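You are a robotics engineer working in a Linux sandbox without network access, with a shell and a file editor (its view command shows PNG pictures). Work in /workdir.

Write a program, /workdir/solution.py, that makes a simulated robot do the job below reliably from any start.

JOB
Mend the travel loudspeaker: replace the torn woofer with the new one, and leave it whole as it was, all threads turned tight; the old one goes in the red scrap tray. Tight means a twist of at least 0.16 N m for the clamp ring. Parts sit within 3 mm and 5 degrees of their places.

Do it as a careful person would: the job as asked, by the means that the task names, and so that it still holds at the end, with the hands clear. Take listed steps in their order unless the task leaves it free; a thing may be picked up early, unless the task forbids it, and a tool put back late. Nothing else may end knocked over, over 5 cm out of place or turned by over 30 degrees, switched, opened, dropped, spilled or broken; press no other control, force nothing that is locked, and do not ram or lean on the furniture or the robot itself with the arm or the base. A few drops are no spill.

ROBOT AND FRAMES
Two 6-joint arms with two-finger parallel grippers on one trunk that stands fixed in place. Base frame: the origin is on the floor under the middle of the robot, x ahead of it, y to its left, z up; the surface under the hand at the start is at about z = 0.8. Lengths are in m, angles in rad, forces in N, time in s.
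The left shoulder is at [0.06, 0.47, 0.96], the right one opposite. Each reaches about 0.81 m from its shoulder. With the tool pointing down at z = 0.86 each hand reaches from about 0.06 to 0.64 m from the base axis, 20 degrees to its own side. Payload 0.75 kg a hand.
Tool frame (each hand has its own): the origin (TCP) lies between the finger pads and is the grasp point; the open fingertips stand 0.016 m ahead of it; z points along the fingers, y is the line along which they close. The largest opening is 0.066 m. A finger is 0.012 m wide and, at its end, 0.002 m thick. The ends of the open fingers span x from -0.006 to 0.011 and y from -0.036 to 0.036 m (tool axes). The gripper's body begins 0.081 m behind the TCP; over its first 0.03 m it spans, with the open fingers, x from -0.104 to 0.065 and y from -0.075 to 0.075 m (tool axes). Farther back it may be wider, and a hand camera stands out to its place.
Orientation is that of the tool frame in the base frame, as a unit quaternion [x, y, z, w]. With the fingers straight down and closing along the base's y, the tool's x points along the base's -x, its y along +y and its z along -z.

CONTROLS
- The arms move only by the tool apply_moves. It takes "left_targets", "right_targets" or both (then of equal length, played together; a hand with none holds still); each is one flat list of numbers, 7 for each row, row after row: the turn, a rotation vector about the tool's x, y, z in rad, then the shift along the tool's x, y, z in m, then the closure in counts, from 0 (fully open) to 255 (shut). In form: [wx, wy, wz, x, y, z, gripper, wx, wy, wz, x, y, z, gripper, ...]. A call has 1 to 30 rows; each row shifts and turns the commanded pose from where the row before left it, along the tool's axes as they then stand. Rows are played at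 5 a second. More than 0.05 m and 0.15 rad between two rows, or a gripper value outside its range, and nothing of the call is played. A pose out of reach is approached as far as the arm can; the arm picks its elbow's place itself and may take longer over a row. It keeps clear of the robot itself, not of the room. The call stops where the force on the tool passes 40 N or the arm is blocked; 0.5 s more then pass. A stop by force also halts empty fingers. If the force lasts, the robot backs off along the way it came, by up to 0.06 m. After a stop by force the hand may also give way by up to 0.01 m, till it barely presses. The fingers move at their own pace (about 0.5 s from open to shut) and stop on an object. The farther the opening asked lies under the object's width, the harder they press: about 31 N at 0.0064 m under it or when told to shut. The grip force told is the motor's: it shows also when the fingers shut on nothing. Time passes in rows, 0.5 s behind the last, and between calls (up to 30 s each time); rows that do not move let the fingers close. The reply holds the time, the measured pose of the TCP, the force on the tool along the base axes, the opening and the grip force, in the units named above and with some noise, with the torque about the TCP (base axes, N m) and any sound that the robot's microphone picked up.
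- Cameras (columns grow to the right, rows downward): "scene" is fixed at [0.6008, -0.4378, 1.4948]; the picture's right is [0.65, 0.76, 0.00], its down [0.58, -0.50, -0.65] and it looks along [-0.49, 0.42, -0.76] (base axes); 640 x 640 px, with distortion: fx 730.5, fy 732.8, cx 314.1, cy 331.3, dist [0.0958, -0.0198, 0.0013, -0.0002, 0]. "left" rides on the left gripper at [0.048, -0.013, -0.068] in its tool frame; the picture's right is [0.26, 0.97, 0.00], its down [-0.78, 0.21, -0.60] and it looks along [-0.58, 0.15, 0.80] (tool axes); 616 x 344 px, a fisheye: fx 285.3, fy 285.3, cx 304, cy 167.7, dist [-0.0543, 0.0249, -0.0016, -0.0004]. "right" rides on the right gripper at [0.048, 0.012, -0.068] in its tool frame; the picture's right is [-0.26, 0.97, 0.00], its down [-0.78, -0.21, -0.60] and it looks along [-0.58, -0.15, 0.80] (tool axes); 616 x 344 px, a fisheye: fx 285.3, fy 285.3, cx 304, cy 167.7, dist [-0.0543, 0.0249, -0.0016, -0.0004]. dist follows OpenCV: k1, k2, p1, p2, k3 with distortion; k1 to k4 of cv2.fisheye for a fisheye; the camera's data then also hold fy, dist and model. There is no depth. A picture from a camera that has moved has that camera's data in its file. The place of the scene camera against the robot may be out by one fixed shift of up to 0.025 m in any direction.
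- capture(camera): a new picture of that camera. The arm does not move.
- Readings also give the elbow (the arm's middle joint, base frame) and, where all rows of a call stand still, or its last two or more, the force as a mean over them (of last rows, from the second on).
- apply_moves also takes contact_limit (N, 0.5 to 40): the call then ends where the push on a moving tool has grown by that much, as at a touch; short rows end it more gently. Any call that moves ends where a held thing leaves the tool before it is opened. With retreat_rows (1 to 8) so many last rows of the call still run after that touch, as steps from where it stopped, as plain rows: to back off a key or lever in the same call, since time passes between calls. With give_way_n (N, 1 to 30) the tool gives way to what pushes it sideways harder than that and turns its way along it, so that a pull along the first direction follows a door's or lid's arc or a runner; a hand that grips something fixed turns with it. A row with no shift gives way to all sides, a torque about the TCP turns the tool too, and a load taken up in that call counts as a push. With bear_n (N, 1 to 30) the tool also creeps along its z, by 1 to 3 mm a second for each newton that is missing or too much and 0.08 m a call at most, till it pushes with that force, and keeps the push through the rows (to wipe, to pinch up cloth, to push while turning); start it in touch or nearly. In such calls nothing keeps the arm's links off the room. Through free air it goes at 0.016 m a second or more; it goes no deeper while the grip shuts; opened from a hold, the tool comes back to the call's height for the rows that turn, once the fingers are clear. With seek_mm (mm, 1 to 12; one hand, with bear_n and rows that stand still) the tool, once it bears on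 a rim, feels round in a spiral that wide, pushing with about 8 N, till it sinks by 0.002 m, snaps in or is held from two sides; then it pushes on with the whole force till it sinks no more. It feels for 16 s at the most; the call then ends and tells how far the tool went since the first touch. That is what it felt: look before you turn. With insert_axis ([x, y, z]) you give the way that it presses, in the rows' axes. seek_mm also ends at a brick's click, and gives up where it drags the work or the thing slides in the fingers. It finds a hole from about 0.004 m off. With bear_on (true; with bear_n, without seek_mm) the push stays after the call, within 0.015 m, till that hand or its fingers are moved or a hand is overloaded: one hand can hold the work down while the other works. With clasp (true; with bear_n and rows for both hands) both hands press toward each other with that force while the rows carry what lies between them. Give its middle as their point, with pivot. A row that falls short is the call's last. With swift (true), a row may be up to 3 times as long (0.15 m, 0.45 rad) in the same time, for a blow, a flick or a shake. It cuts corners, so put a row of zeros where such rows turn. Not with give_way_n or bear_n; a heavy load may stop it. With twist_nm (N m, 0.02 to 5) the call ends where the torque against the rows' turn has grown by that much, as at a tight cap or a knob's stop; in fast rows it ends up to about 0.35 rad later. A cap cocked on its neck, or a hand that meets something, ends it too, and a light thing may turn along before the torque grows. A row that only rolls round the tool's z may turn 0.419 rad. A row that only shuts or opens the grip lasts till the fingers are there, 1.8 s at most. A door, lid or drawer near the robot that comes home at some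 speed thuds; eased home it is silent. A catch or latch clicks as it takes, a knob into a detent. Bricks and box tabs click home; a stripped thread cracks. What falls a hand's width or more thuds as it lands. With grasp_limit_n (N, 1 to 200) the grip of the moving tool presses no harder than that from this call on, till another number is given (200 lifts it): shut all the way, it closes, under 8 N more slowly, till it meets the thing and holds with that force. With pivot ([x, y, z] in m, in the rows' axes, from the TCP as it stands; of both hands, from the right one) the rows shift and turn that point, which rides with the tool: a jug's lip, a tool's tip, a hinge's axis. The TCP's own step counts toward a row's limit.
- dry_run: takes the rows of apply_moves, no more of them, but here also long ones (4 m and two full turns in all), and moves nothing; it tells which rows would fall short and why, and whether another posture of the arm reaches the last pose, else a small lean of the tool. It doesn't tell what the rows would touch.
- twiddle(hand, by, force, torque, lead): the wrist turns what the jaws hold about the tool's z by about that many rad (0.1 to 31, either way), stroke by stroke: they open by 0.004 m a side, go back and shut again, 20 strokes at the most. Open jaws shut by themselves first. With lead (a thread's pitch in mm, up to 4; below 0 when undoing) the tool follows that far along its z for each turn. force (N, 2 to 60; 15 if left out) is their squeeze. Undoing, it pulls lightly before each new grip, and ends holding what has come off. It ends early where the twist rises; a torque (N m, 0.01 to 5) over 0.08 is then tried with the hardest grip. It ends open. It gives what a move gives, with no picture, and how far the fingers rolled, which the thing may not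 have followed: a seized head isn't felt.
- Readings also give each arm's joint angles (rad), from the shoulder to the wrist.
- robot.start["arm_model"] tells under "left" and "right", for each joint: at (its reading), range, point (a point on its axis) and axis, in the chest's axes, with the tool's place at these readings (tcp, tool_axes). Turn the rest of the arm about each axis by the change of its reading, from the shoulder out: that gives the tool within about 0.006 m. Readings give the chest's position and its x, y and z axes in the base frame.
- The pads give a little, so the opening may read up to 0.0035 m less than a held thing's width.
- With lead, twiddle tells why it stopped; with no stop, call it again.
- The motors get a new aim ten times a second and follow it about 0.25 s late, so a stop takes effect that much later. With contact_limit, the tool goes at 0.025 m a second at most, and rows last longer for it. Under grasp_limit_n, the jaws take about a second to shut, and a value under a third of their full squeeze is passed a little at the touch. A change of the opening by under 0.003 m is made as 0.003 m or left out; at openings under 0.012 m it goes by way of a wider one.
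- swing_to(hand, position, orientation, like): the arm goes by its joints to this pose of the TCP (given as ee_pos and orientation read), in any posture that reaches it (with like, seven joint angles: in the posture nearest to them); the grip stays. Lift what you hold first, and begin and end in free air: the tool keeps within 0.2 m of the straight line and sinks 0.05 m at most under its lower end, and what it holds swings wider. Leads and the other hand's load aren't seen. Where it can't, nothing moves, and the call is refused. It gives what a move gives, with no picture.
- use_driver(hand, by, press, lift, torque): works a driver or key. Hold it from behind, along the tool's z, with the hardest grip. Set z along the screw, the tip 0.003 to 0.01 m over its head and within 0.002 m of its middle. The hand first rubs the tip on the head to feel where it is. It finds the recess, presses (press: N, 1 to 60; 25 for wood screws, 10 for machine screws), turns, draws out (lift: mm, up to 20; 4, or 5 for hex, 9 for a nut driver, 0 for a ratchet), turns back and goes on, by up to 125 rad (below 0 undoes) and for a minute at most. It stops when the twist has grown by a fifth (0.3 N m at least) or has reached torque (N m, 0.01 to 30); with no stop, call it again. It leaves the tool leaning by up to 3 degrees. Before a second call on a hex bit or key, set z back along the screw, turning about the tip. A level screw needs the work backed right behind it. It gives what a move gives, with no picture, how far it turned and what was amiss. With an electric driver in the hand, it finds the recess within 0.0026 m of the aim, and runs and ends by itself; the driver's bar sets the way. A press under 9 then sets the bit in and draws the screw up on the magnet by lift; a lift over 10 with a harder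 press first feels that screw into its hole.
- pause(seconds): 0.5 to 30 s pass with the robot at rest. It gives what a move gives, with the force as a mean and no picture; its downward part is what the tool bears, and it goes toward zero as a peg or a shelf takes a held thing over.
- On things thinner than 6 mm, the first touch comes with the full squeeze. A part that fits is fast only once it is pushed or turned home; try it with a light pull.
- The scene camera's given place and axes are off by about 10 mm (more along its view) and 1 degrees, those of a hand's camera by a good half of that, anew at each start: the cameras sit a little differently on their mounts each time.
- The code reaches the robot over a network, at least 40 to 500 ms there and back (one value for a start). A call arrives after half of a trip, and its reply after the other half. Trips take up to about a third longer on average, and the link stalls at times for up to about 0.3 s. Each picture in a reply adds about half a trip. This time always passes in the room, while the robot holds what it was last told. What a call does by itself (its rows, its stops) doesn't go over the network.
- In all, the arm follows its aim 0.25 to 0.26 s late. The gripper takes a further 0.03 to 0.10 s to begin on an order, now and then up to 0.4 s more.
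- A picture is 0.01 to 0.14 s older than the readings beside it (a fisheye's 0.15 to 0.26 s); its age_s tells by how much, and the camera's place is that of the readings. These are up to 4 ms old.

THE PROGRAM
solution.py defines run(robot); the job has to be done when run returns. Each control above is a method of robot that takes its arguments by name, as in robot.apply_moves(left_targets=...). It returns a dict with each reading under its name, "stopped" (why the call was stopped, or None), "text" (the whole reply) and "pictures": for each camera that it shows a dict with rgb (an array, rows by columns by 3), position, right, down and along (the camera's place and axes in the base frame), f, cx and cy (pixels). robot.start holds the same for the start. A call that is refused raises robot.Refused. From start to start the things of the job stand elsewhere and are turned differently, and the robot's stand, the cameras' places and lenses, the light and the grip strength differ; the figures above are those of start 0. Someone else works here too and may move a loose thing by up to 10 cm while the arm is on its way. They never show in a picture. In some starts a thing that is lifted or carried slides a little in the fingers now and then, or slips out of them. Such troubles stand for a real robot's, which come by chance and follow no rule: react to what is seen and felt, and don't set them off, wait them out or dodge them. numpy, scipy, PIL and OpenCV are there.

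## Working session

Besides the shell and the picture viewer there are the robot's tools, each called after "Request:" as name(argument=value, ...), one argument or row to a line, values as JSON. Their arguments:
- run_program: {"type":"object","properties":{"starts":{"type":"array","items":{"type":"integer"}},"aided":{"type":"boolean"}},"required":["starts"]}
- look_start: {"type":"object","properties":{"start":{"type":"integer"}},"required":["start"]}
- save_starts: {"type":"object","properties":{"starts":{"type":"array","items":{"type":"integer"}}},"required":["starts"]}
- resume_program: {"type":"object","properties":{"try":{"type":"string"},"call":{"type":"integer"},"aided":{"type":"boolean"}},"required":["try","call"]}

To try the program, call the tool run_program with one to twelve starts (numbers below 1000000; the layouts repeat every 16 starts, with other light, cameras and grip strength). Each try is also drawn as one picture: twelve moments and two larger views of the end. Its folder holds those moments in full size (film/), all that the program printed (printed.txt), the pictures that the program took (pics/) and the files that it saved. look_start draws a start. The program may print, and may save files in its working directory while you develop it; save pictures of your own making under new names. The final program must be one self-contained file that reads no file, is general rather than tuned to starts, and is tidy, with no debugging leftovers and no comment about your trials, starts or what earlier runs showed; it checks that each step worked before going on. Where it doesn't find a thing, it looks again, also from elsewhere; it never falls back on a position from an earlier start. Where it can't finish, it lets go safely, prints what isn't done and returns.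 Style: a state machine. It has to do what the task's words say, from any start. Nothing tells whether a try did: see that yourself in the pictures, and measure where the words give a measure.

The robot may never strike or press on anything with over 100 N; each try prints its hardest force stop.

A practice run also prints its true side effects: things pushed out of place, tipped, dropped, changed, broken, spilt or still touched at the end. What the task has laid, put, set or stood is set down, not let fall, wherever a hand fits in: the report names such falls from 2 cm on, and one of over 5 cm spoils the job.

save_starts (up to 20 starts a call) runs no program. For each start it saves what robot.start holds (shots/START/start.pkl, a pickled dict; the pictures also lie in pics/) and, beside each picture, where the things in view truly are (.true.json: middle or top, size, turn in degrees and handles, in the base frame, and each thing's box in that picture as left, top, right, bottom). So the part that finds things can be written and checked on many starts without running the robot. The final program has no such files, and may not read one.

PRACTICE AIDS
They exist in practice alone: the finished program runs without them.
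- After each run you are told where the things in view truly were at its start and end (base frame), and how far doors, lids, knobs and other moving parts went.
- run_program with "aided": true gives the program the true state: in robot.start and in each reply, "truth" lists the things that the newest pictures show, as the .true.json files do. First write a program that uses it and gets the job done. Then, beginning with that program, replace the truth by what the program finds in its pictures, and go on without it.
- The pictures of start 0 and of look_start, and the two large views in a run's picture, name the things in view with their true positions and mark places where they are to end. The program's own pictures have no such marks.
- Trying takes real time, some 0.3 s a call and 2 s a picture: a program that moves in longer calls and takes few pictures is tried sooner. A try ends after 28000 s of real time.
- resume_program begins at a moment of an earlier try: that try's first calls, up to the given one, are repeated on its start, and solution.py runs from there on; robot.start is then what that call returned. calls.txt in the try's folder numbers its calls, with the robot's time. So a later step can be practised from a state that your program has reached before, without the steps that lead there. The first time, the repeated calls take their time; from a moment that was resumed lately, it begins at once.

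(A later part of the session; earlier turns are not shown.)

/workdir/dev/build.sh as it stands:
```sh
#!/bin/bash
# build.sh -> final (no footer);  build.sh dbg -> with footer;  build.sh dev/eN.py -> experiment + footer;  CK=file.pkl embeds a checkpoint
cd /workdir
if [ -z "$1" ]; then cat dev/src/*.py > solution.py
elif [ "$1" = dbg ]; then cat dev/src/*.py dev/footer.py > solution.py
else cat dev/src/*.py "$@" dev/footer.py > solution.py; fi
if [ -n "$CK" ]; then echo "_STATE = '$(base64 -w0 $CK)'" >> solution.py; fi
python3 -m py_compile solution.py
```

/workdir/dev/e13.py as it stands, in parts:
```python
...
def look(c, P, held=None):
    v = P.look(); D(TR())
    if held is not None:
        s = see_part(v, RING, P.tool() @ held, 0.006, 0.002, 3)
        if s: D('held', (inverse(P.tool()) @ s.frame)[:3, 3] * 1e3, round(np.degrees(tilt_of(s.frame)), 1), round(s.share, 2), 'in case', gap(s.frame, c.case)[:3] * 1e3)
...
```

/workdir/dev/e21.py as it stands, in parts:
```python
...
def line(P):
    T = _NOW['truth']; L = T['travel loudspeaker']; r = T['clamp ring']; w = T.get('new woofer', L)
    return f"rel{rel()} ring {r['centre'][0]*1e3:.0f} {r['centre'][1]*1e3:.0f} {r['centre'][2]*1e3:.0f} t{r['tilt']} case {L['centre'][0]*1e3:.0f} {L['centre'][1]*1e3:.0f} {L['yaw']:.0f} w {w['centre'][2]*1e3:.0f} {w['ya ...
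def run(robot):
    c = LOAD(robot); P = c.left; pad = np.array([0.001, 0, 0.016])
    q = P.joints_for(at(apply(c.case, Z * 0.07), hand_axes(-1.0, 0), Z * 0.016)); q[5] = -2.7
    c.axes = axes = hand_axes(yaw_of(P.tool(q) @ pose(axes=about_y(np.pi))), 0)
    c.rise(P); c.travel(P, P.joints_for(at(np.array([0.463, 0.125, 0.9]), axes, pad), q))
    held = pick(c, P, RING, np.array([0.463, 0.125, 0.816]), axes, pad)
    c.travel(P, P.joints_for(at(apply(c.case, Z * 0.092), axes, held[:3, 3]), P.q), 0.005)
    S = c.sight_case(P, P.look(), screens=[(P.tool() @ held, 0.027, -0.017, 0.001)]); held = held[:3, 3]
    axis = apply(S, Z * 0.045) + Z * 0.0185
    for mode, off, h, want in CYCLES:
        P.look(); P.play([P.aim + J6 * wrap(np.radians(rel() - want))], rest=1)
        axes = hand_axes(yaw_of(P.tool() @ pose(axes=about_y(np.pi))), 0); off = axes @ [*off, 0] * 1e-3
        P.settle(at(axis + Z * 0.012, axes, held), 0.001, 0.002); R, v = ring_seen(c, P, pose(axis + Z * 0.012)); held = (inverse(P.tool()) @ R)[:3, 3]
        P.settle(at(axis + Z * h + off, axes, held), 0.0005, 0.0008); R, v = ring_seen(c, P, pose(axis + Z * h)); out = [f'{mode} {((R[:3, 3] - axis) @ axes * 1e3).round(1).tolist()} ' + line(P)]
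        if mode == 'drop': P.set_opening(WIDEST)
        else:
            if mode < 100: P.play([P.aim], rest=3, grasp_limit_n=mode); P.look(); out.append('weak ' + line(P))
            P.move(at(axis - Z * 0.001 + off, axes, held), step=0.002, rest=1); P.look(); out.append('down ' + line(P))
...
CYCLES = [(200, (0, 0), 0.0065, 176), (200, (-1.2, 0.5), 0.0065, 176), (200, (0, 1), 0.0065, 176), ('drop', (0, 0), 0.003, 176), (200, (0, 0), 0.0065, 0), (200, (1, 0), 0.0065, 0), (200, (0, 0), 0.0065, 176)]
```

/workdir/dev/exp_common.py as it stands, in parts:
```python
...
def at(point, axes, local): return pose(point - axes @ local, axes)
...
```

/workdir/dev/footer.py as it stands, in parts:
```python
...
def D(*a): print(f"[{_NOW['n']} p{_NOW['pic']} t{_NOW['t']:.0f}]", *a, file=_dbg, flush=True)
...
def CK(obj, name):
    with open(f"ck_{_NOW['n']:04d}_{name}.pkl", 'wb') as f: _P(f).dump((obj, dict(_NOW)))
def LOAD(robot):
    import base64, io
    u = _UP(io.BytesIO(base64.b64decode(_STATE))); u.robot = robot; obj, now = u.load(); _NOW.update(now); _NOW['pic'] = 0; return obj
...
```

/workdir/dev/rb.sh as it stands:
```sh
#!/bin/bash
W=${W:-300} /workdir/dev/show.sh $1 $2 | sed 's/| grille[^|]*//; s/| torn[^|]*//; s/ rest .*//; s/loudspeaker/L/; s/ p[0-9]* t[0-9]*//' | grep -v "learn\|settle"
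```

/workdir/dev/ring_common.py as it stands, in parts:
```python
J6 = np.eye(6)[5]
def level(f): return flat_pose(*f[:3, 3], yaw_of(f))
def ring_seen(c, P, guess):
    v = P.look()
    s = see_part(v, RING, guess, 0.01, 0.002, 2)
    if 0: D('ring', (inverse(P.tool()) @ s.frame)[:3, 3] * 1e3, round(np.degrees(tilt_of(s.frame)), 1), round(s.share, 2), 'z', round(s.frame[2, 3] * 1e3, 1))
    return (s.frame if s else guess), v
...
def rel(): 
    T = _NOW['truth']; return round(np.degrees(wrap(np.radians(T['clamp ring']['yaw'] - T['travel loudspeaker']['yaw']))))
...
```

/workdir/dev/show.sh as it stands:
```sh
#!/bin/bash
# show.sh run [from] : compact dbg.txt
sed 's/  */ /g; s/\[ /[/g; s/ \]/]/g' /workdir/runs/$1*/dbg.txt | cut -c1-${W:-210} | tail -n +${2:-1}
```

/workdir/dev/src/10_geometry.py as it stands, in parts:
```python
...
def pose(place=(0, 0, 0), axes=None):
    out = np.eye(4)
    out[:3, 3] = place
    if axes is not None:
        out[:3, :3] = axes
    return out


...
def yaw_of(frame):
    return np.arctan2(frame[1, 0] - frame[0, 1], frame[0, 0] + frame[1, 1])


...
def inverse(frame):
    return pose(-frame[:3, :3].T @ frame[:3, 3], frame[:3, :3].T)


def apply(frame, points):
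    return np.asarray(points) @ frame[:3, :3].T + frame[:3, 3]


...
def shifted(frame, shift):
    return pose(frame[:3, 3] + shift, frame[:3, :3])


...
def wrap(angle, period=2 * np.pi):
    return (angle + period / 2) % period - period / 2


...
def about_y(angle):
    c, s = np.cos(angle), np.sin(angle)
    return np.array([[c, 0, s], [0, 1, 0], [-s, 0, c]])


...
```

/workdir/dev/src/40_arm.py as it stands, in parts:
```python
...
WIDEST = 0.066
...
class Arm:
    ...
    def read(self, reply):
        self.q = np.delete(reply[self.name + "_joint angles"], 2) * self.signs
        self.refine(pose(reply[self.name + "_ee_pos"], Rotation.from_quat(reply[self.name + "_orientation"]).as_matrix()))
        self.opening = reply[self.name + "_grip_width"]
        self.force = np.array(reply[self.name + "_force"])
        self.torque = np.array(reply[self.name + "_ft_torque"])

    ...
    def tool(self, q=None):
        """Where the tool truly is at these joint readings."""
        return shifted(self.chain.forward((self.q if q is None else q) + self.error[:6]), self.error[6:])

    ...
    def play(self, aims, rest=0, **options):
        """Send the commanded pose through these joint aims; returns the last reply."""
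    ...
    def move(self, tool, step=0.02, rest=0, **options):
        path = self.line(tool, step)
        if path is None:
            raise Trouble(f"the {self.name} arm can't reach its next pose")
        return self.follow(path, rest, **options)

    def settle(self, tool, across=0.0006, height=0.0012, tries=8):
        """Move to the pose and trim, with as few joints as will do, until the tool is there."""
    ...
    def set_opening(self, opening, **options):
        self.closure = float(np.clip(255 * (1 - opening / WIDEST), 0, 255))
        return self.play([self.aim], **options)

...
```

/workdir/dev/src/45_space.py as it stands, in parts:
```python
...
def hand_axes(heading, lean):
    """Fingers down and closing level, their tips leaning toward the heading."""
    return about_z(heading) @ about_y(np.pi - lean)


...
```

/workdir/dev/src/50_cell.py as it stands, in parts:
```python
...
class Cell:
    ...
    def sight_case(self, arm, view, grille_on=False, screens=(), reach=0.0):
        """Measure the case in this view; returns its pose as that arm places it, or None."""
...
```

```bash
cd /workdir
python3 - <<'EOF'
s=open('/workdir/dev/e21.py').read()
s=s[:s.index("    for mode, off, h, want in CYCLES")]
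s+='''    c.held, c.axis = held, axis; CK(c, 'noWoofer')
    for want in range(176, 100, -5):
        P.look(); P.play([P.aim + J6 * wrap(np.radians(rel() - want))], rest=1)
        axes = hand_axes(yaw_of(P.tool() @ pose(axes=about_y(np.pi))), 0)
        P.settle(at(axis + Z * 0.012, axes, held), 0.001, 0.002); R, v = ring_seen(c, P, pose(axis + Z * 0.012)); held = (inverse(P.tool()) @ R)[:3, 3]
        P.settle(at(axis + Z * 0.007, axes, held), 0.0004, 0.001); R, v = ring_seen(c, P, pose(axis + Z * 0.007)); out = [f'{((R[:3, 3] - axis) * 1e3).round(1).tolist()} ' + line(P)[:-10]]
        P.set_opening(WIDEST); P.look(); z = _NOW['truth']['clamp ring']['centre'][2] + 0.0075
        if abs(z - 0.861) > 0.006: D(*out, line(P)); break
        R, v = ring_seen(c, P, pose([*axis[:2], z])); out.append(f'drop {((R[:3, 3] - axis) * 1e3).round(1).tolist()} ' + line(P)[:-10])
        P.settle(at(R[:3, 3] - Z * 0.011, axes, Z * 0.016 + X * 0.001), 0.001); P.set_opening(0.0); T = P.tool()
        R, v = ring_seen(c, P, level(R)); held = (inverse(T) @ R)[:3, 3]; out.append(f'shut {P.opening * 1e3:.1f} ' + line(P)[:-10])
        P.move(shifted(T, Z * 0.005), step=0.002, rest=1); P.look(); out.append(f"lift {(P.tool() - T)[2, 3] * 1e3:.1f} {P.force[2]} casez {_NOW['truth']['travel loudspeaker']['centre'][2]}")
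        P.move(shifted(T, Z * 0.03), rest=1); R, v = ring_seen(c, P, pose(apply(P.tool(), held))); held = (inverse(P.tool()) @ R)[:3, 3]
        S = c.sight_case(P, v, screens=[(R, 0.027, -0.017, 0.001)])
        if S is not None: axis[:2] = apply(S, Z * 0.045)[:2]
        D(' | '.join(out))
'''
open('/workdir/dev/e22.py','w').write(s)
EOF
CK=runs/013_start12/ck_0249_empty.pkl dev/build.sh dev/exp_common.py dev/ring_common.py dev/e22.py
```

```text
(no output)
```

Request:
resume_program(
  try="runs/013_start12",
  call=249,
  aided=true,
)

```text
start 12: the program ran to its end; ended at 669 s after 381 calls; force stops 0; side effects: ts ring is still touched; picture: runs/025_start12/film.png
truly, at the start (base frame, m): travel loudspeaker middle [0.349, -0.016, 0.824], turned -83.0 degrees; new woofer middle [0.248, 0.019, 0.812], turned 157.0 degrees; clamp ring middle [0.345, 0.015, 0.851], turned -83.0 degrees; round grille middle [0.345, 0.015, 0.852], turned -83.0 degrees; torn woofer middle [0.345, 0.015, 0.843], turned -83.0 degrees; red scrap tray top [0.34, 0.14, 0.804], turned -87.0 degrees; scrap tray middle [0.34, 0.14, 0.812], turned -87.0 degrees; index card middle [0.59, 0.165, 0.801], turned 0.0 degrees; rubber stamp middle [0.695, 0.135, 0.833], turned -90.0 degrees; fault note middle [0.66, 0.02, 0.802], turned -82.0 degrees; bottom cover middle [0.651, -0.1, 0.802], turned -88.0 degrees; ink pad middle [0.75, 0.195, 0.805], turned -90.0 degrees
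truly, at the end (base frame, m): travel loudspeaker middle [0.342, 0.009, 0.824], turned -76.0 degrees; new woofer middle [0.248, 0.019, 0.812], turned 157.0 degrees; clamp ring middle [0.335, 0.04, 0.881], turned 26.0 degrees; round grille middle [0.452, 0.042, 0.81], turned -83.0 degrees; torn woofer middle [0.34, 0.144, 0.816], turned -77.0 degrees; scrap tray middle [0.34, 0.14, 0.812], turned -87.0 degrees; index card middle [0.59, 0.165, 0.801], turned 0.0 degrees; screw tray middle [0.6, -0.405, 0.804], turned -90.0 degrees; bottom cover middle [0.651, -0.1, 0.802], turned -88.0 degrees; battery link middle [0.624, -0.439, 0.804], turned -82.0 degrees; board screw middle [0.614, -0.378, 0.805], turned -50.0 degrees; board screw middle [0.614, -0.359, 0.805], turned -90.0 degrees; board screw middle [0.63, -0.382, 0.805], turned 30.0 degrees; rubber stamp middle [0.695, 0.135, 0.833], turned -90.0 degrees; board screw middle [0.63, -0.363, 0.805], turned -10.0 degrees; right-channel speaker middle [0.702, -0.392, 0.805], turned -90.0 degrees
```

```bash
cd /workdir; W=700 dev/show.sh 025 | grep -v "learn\|settle" | tail -n +6 | sed 's/ring //g; s/case /c/g; s/ p[0-9]* t[0-9]*//'
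```

```text
[293] [-0.2, 0.6, 7.5] rel176 343 19 863 t1 c351 -11 -76 | drop [-0.1, -0.1, -0.1] rel176 344 19 856 t0 c351 -11 -76 | shut 49.7 rel176 344 18 856 t0 c351 -12 -76 | lift 0.1 -3.4 casez 0.824
[315] [-0.6, 1.0, 7.1] rel171 342 21 862 t1 c350 -10 -75 | drop [-0.1, 0.4, -0.0] rel171 342 20 856 t0 c350 -10 -75 | shut 49.7 rel171 342 20 856 t0 c350 -10 -75 | lift 0.1 -2.6 casez 0.824
[336] [-0.4, 0.9, 6.1] rel166 342 21 862 t1 c349 -8 -75 | drop [-1.3, 2.6, -0.1] rel166 341 22 856 t0 c349 -7 -75 | shut 49.7 rel166 341 22 856 t0 c349 -7 -75 | lift 0.7 -3.8 casez 0.824
[361] [0.0, 0.0, 7.0] rel161 342 21 864 t0 c348 -5 -74 | drop [2.4, -0.3, -2.0] rel161 344 21 854 t9 c348 -5 -74 | shut 50.2 rel160 344 20 854 t8 c348 -5 -74 | lift 1.6 -1.0 casez 0.824
[380] [-0.1, 1.0, 7.9] rel157 342 22 863 t9 c348 -5 -74 | drop [-2.6, 4.7, 0.1] rel160 340 25 856 t0 c348 -5 -74 | shut 49.9 rel160 340 25 856 t0 c348 -5 -74 | lift 0.8 -1.5 casez 0.824
[400] [0.0, 0.8, 6.2] rel152 342 21 862 t1 c347 -3 -74 | drop [0.0, 0.0, -1.9] rel151 343 20 854 t10 c347 -3 -74 | shut 49.7 rel149 341 20 854 t7 c347 -3 -74 | lift 3.8 -1.5 casez 0.824
[425] [-0.2, 0.6, 6.7] rel146 340 22 863 t7 c347 -3 -74 | drop [-1.2, 0.3, -2.6] rel147 339 22 854 t8 c347 -3 -74 | shut 49.9 rel147 339 22 854 t9 c347 -3 -74 | lift 0.7 -2.4 casez 0.824
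[446] [0.6, 0.6, 7.5] rel142 340 24 864 t2 c347 -3 -74 | drop [-1.0, 3.3, -0.7] rel145 338 27 856 t0 c347 -3 -74 | shut 50.1 rel145 338 26 856 t0 c347 -3 -74 | lift 1.9 -1.1 casez 0.824
[471] [-0.0, 0.7, 6.7] rel136 339 27 863 t1 c347 -3 -74 | drop [-0.3, 0.2, -0.3] rel135 338 27 856 t0 c347 -3 -74 | shut 49.7 rel135 338 27 856 t0 c346 -2 -74 | lift 0.4 -2.6 casez 0.824
[490] [0.0, 0.4, 6.6] rel131 337 29 862 t1 c345 -1 -74 | drop [0.9, 0.7, -0.3] rel132 338 30 856 t0 c346 0 -75 | shut 49.7 rel132 338 30 856 t0 c346 0 -75 | lift 0.2 -3.9 casez 0.824
[517] [1.1, -0.1, 6.5] rel126 339 30 862 t1 c346 1 -75 | drop [-0.2, 0.1, -0.0] rel126 338 31 856 t0 c346 1 -75 | shut 49.7 rel126 338 31 856 t0 c346 1 -75 | lift 2.5 -1.8 casez 0.824
[536] [-0.0, 0.6, 6.8] rel122 338 31 862 t0 c346 1 -75 | drop [-0.1, 0.1, -0.2] rel121 338 31 856 t0 c346 1 -75 | shut 49.4 rel121 338 30 856 t0 c346 1 -75 | lift 0.4 -4.6 casez 0.824
[562] [1.0, -0.7, 7.7] rel116 339 31 863 t0 c345 2 -75 | drop [0.5, 0.1, -0.2] rel118 338 32 856 t0 c346 2 -76 | shut 49.5 rel118 338 32 856 t0 c346 2 -76 | lift 0.9 -3.1 casez 0.824
[586] [0.2, 0.4, 6.8] rel111 338 34 863 t0 c345 4 -76 | drop [-0.3, 0.2, -0.1] rel111 337 34 856 t0 c345 4 -76 | shut 49.4 rel111 337 34 856 t0 c345 4 -76 | lift 0.2 -5.3 casez 0.824
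[606] [0.4, -0.1, 7.3] rel107 337 35 863 t0 c344 5 -76 | drop [0.0, 0.5, -0.4] rel107 336 36 856 t0 c344 5 -76 | shut 49.4 rel106 336 36 856 t0 c344 6 -76 | lift 0.9 -5.2 casez 0.825
[630] [0.3, -0.0, 6.6] rel102 336 37 863 t1 c343 8 -76 | drop [-0.1, 0.7, -1.0] rel102 335 38 856 t0 c343 8 -76 | shut 49.4 rel101 335 38 856 t0 c343 7 -76 | lift 0.8 -4.0 casez 0.825
```

```bash
cd /workdir
cat > dev/e23.py <<'EOF'
def line(P):
    T = _NOW['truth']; L = T['travel loudspeaker']; r = T['clamp ring']; w = T['new woofer']
    return f"ring {r['centre'][0]*1e3:.0f} {r['centre'][1]*1e3:.0f} {r['centre'][2]*1e3:.0f} t{r['tilt']} case {L['centre'][0]*1e3:.0f} {L['centre'][1]*1e3:.0f} {L['yaw']:.0f} w {w['centre'][0]*1e3:.0f} {w['centre'][1]*1e3:.0f} {w['centre'][2]*1e3:.0f} {w['yaw']-L['yaw']:.0f}"
def run(robot):
    c = LOAD(robot); P = c.left; held, axes, S = c.held[:3, 3], c.axes, c.S
    axis = apply(S, Z * 0.0635) + np.array([0.0012, -0.0006, 0])
    P.settle(at(axis + Z * 0.007, axes, held), 0.0005, 0.001)
    for dx, dy in [(0, 0), (1, 0), (1.7, 0), (2.4, 0), (3, 0), (4, 0), (2, 0), (0, 0), (-1, 0), (-2, 0), (-3, 0), (-4, 0), (0, 0), (0, 1.5), (0, 3), (0, 4), (0, 0), (0, -2), (0, -4), (0, 0)]:
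        P.settle(at(axis + np.array([dx, dy, 5.5]) * 1e-3, axes, held), 0.0005, 0.0012, 3); P.look(); D(((apply(P.tool(), held) - axis) * 1e3).round(1), line(P))
EOF
CK=runs/014_start12/ck_0301_ring_over.pkl dev/build.sh dev/exp_common.py dev/ring_common.py dev/e23.py
```

```text
(no output)
```

Request:
resume_program(
  try="runs/014_start12",
  call=301,
  aided=true,
)

```text
start 12: the program ran to its end; ended at 492 s after 100 calls; force stops 0; side effects: ts ring is still touched; picture: runs/026_start12/film.png
truly, at the start (base frame, m): travel loudspeaker middle [0.349, -0.016, 0.824], turned -83.0 degrees; new woofer middle [0.248, 0.019, 0.812], turned 157.0 degrees; clamp ring middle [0.345, 0.015, 0.851], turned -83.0 degrees; round grille middle [0.345, 0.015, 0.852], turned -83.0 degrees; torn woofer middle [0.345, 0.015, 0.843], turned -83.0 degrees; red scrap tray top [0.34, 0.14, 0.804], turned -87.0 degrees; scrap tray middle [0.34, 0.14, 0.812], turned -87.0 degrees; index card middle [0.59, 0.165, 0.801], turned 0.0 degrees; rubber stamp middle [0.695, 0.135, 0.833], turned -90.0 degrees; fault note middle [0.66, 0.02, 0.802], turned -82.0 degrees; bottom cover middle [0.651, -0.1, 0.802], turned -88.0 degrees; ink pad middle [0.75, 0.195, 0.805], turned -90.0 degrees
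truly, at the end (base frame, m): travel loudspeaker middle [0.342, 0.007, 0.824], turned -93.0 degrees; new woofer middle [0.344, 0.039, 0.843], turned 115.0 degrees; clamp ring middle [0.344, 0.02, 0.865], turned 97.0 degrees; round grille middle [0.452, 0.042, 0.81], turned -83.0 degrees; torn woofer middle [0.34, 0.144, 0.816], turned -77.0 degrees; red scrap tray top [0.34, 0.14, 0.804], turned -87.0 degrees; scrap tray middle [0.34, 0.14, 0.812], turned -87.0 degrees; index card middle [0.59, 0.165, 0.801], turned 0.0 degrees; bottom cover middle [0.651, -0.1, 0.802], turned -88.0 degrees; screw tray middle [0.6, -0.405, 0.804], turned -90.0 degrees; battery link middle [0.624, -0.439, 0.804], turned -82.0 degrees; board screw middle [0.614, -0.378, 0.805], turned -50.0 degrees; board screw middle [0.614, -0.359, 0.805], turned -90.0 degrees; board screw middle [0.63, -0.382, 0.805], turned 30.0 degrees; board screw middle [0.63, -0.363, 0.805], turned -10.0 degrees; right-channel speaker middle [0.702, -0.392, 0.805], turned -90.0 degrees
```

```bash
cd /workdir; W=700 dev/show.sh 026 | grep -v "learn\|settle" | sed 's/ p[0-9]* t[0-9]*//'
```

```text
[310] [-0.6 1.1 7.] ring 344 18 863 t1 case 352 -11 -76 w 344 18 843 232
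[314] [0.3 1. 5.1] ring 345 18 861 t1 case 352 -11 -76 w 344 18 843 232
[319] [1.6 0.1 6.5] ring 346 17 862 t1 case 352 -11 -76 w 344 18 843 232
[324] [1. 1.9 4.1] ring 345 21 862 t1 case 355 -10 -70 w 344 19 843 239
[329] [3.2 0.1 6.9] ring 347 19 864 t1 case 355 -10 -70 w 344 19 843 239
[334] [2.8 1.5 4.8] ring 347 21 862 t1 case 355 -10 -70 w 345 20 844 238
[339] [1.5 0.1 5.4] ring 346 19 863 t1 case 355 -10 -70 w 345 20 843 238
[344] [-0.3 0.5 5.4] ring 344 19 863 t1 case 355 -10 -70 w 345 20 843 238
[348] [-1.5 0.9 4.7] ring 343 20 862 t1 case 355 -10 -70 w 344 20 843 239
[353] [-1.4 -0.1 7.7] ring 343 18 865 t1 case 355 -10 -70 w 343 20 843 240
[357] [-3.2 1.2 4.6] ring 341 20 862 t1 case 355 -10 -70 w 343 20 844 240
[362] [-4.7 0.9 7.3] ring 339 20 867 t11 case 342 7 -93 w 344 39 843 208
[367] [-0.1 1.4 5.2] ring 344 21 866 t11 case 342 7 -93 w 344 39 843 208
[372] [-0.5 2.4 5.6] ring 343 22 866 t11 case 342 7 -93 w 344 39 843 208
[377] [-0.7 3.6 6.5] ring 343 23 867 t11 case 342 7 -93 w 344 39 843 208
[381] [-0.7 4.9 4.6] ring 343 24 865 t11 case 342 7 -93 w 344 39 843 208
[386] [-0.8 1. 4.8] ring 343 21 865 t10 case 342 7 -93 w 344 39 843 208
[391] [0.4 -1.5 4.8] ring 344 18 865 t10 case 342 7 -93 w 344 39 843 208
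[396] [-0.1 -3.5 7.4] ring 344 16 868 t10 case 342 7 -93 w 344 39 843 208
[401] [-0.1 0.7 4.6] ring 344 20 865 t11 case 342 7 -93 w 344 39 843 208
```

```bash
cd /workdir; ls; ls dev dev/src runs; wc -l dev/src/*.py
```

```text
__pycache__
dev
pics
runs
shots
solution.py
start0
dev:
brief.sh
build.sh
cam.py
casefit.py
cycles.py
e1.py
e10.py
e11.py
e12.py
e13.py
e14.py
e15.py
e16.py
e17.py
e18.py
e19.py
e2.py
e20.py
e21.py
e22.py
e23.py
e3.py
e4.py
e5.py
e6.py
e7.py
e8.py
e9.py
exp_common.py
finger.pkl
fingerba.py
footer.py
handeye.py
jointfit.py
lab.py
lib0.py
mont.py
rb.sh
ring_common.py
show.sh
src

dev/src:
00_head.py
10_geometry.py
20_vision.py
30_things.py
40_arm.py
45_space.py
50_cell.py

runs:
002_start0
003_start0
004_start0
004_start16
004_start32
005_start13
005_start15
006_start12
007_start12
008_start12
008_start16
009_start12
010_start12
011_start12
012_start12
013_start12
014_start12
015_start12
016_start12
017_start12
018_start12
019_start12
020_start12
021_start12
022_start12
023_start12
024_start12
025_start12
026_start12
    9 dev/src/00_head.py
  138 dev/src/10_geometry.py
  275 dev/src/20_vision.py
  247 dev/src/30_things.py
  170 dev/src/40_arm.py
   42 dev/src/45_space.py
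  138 dev/src/50_cell.py
 1019 total
```

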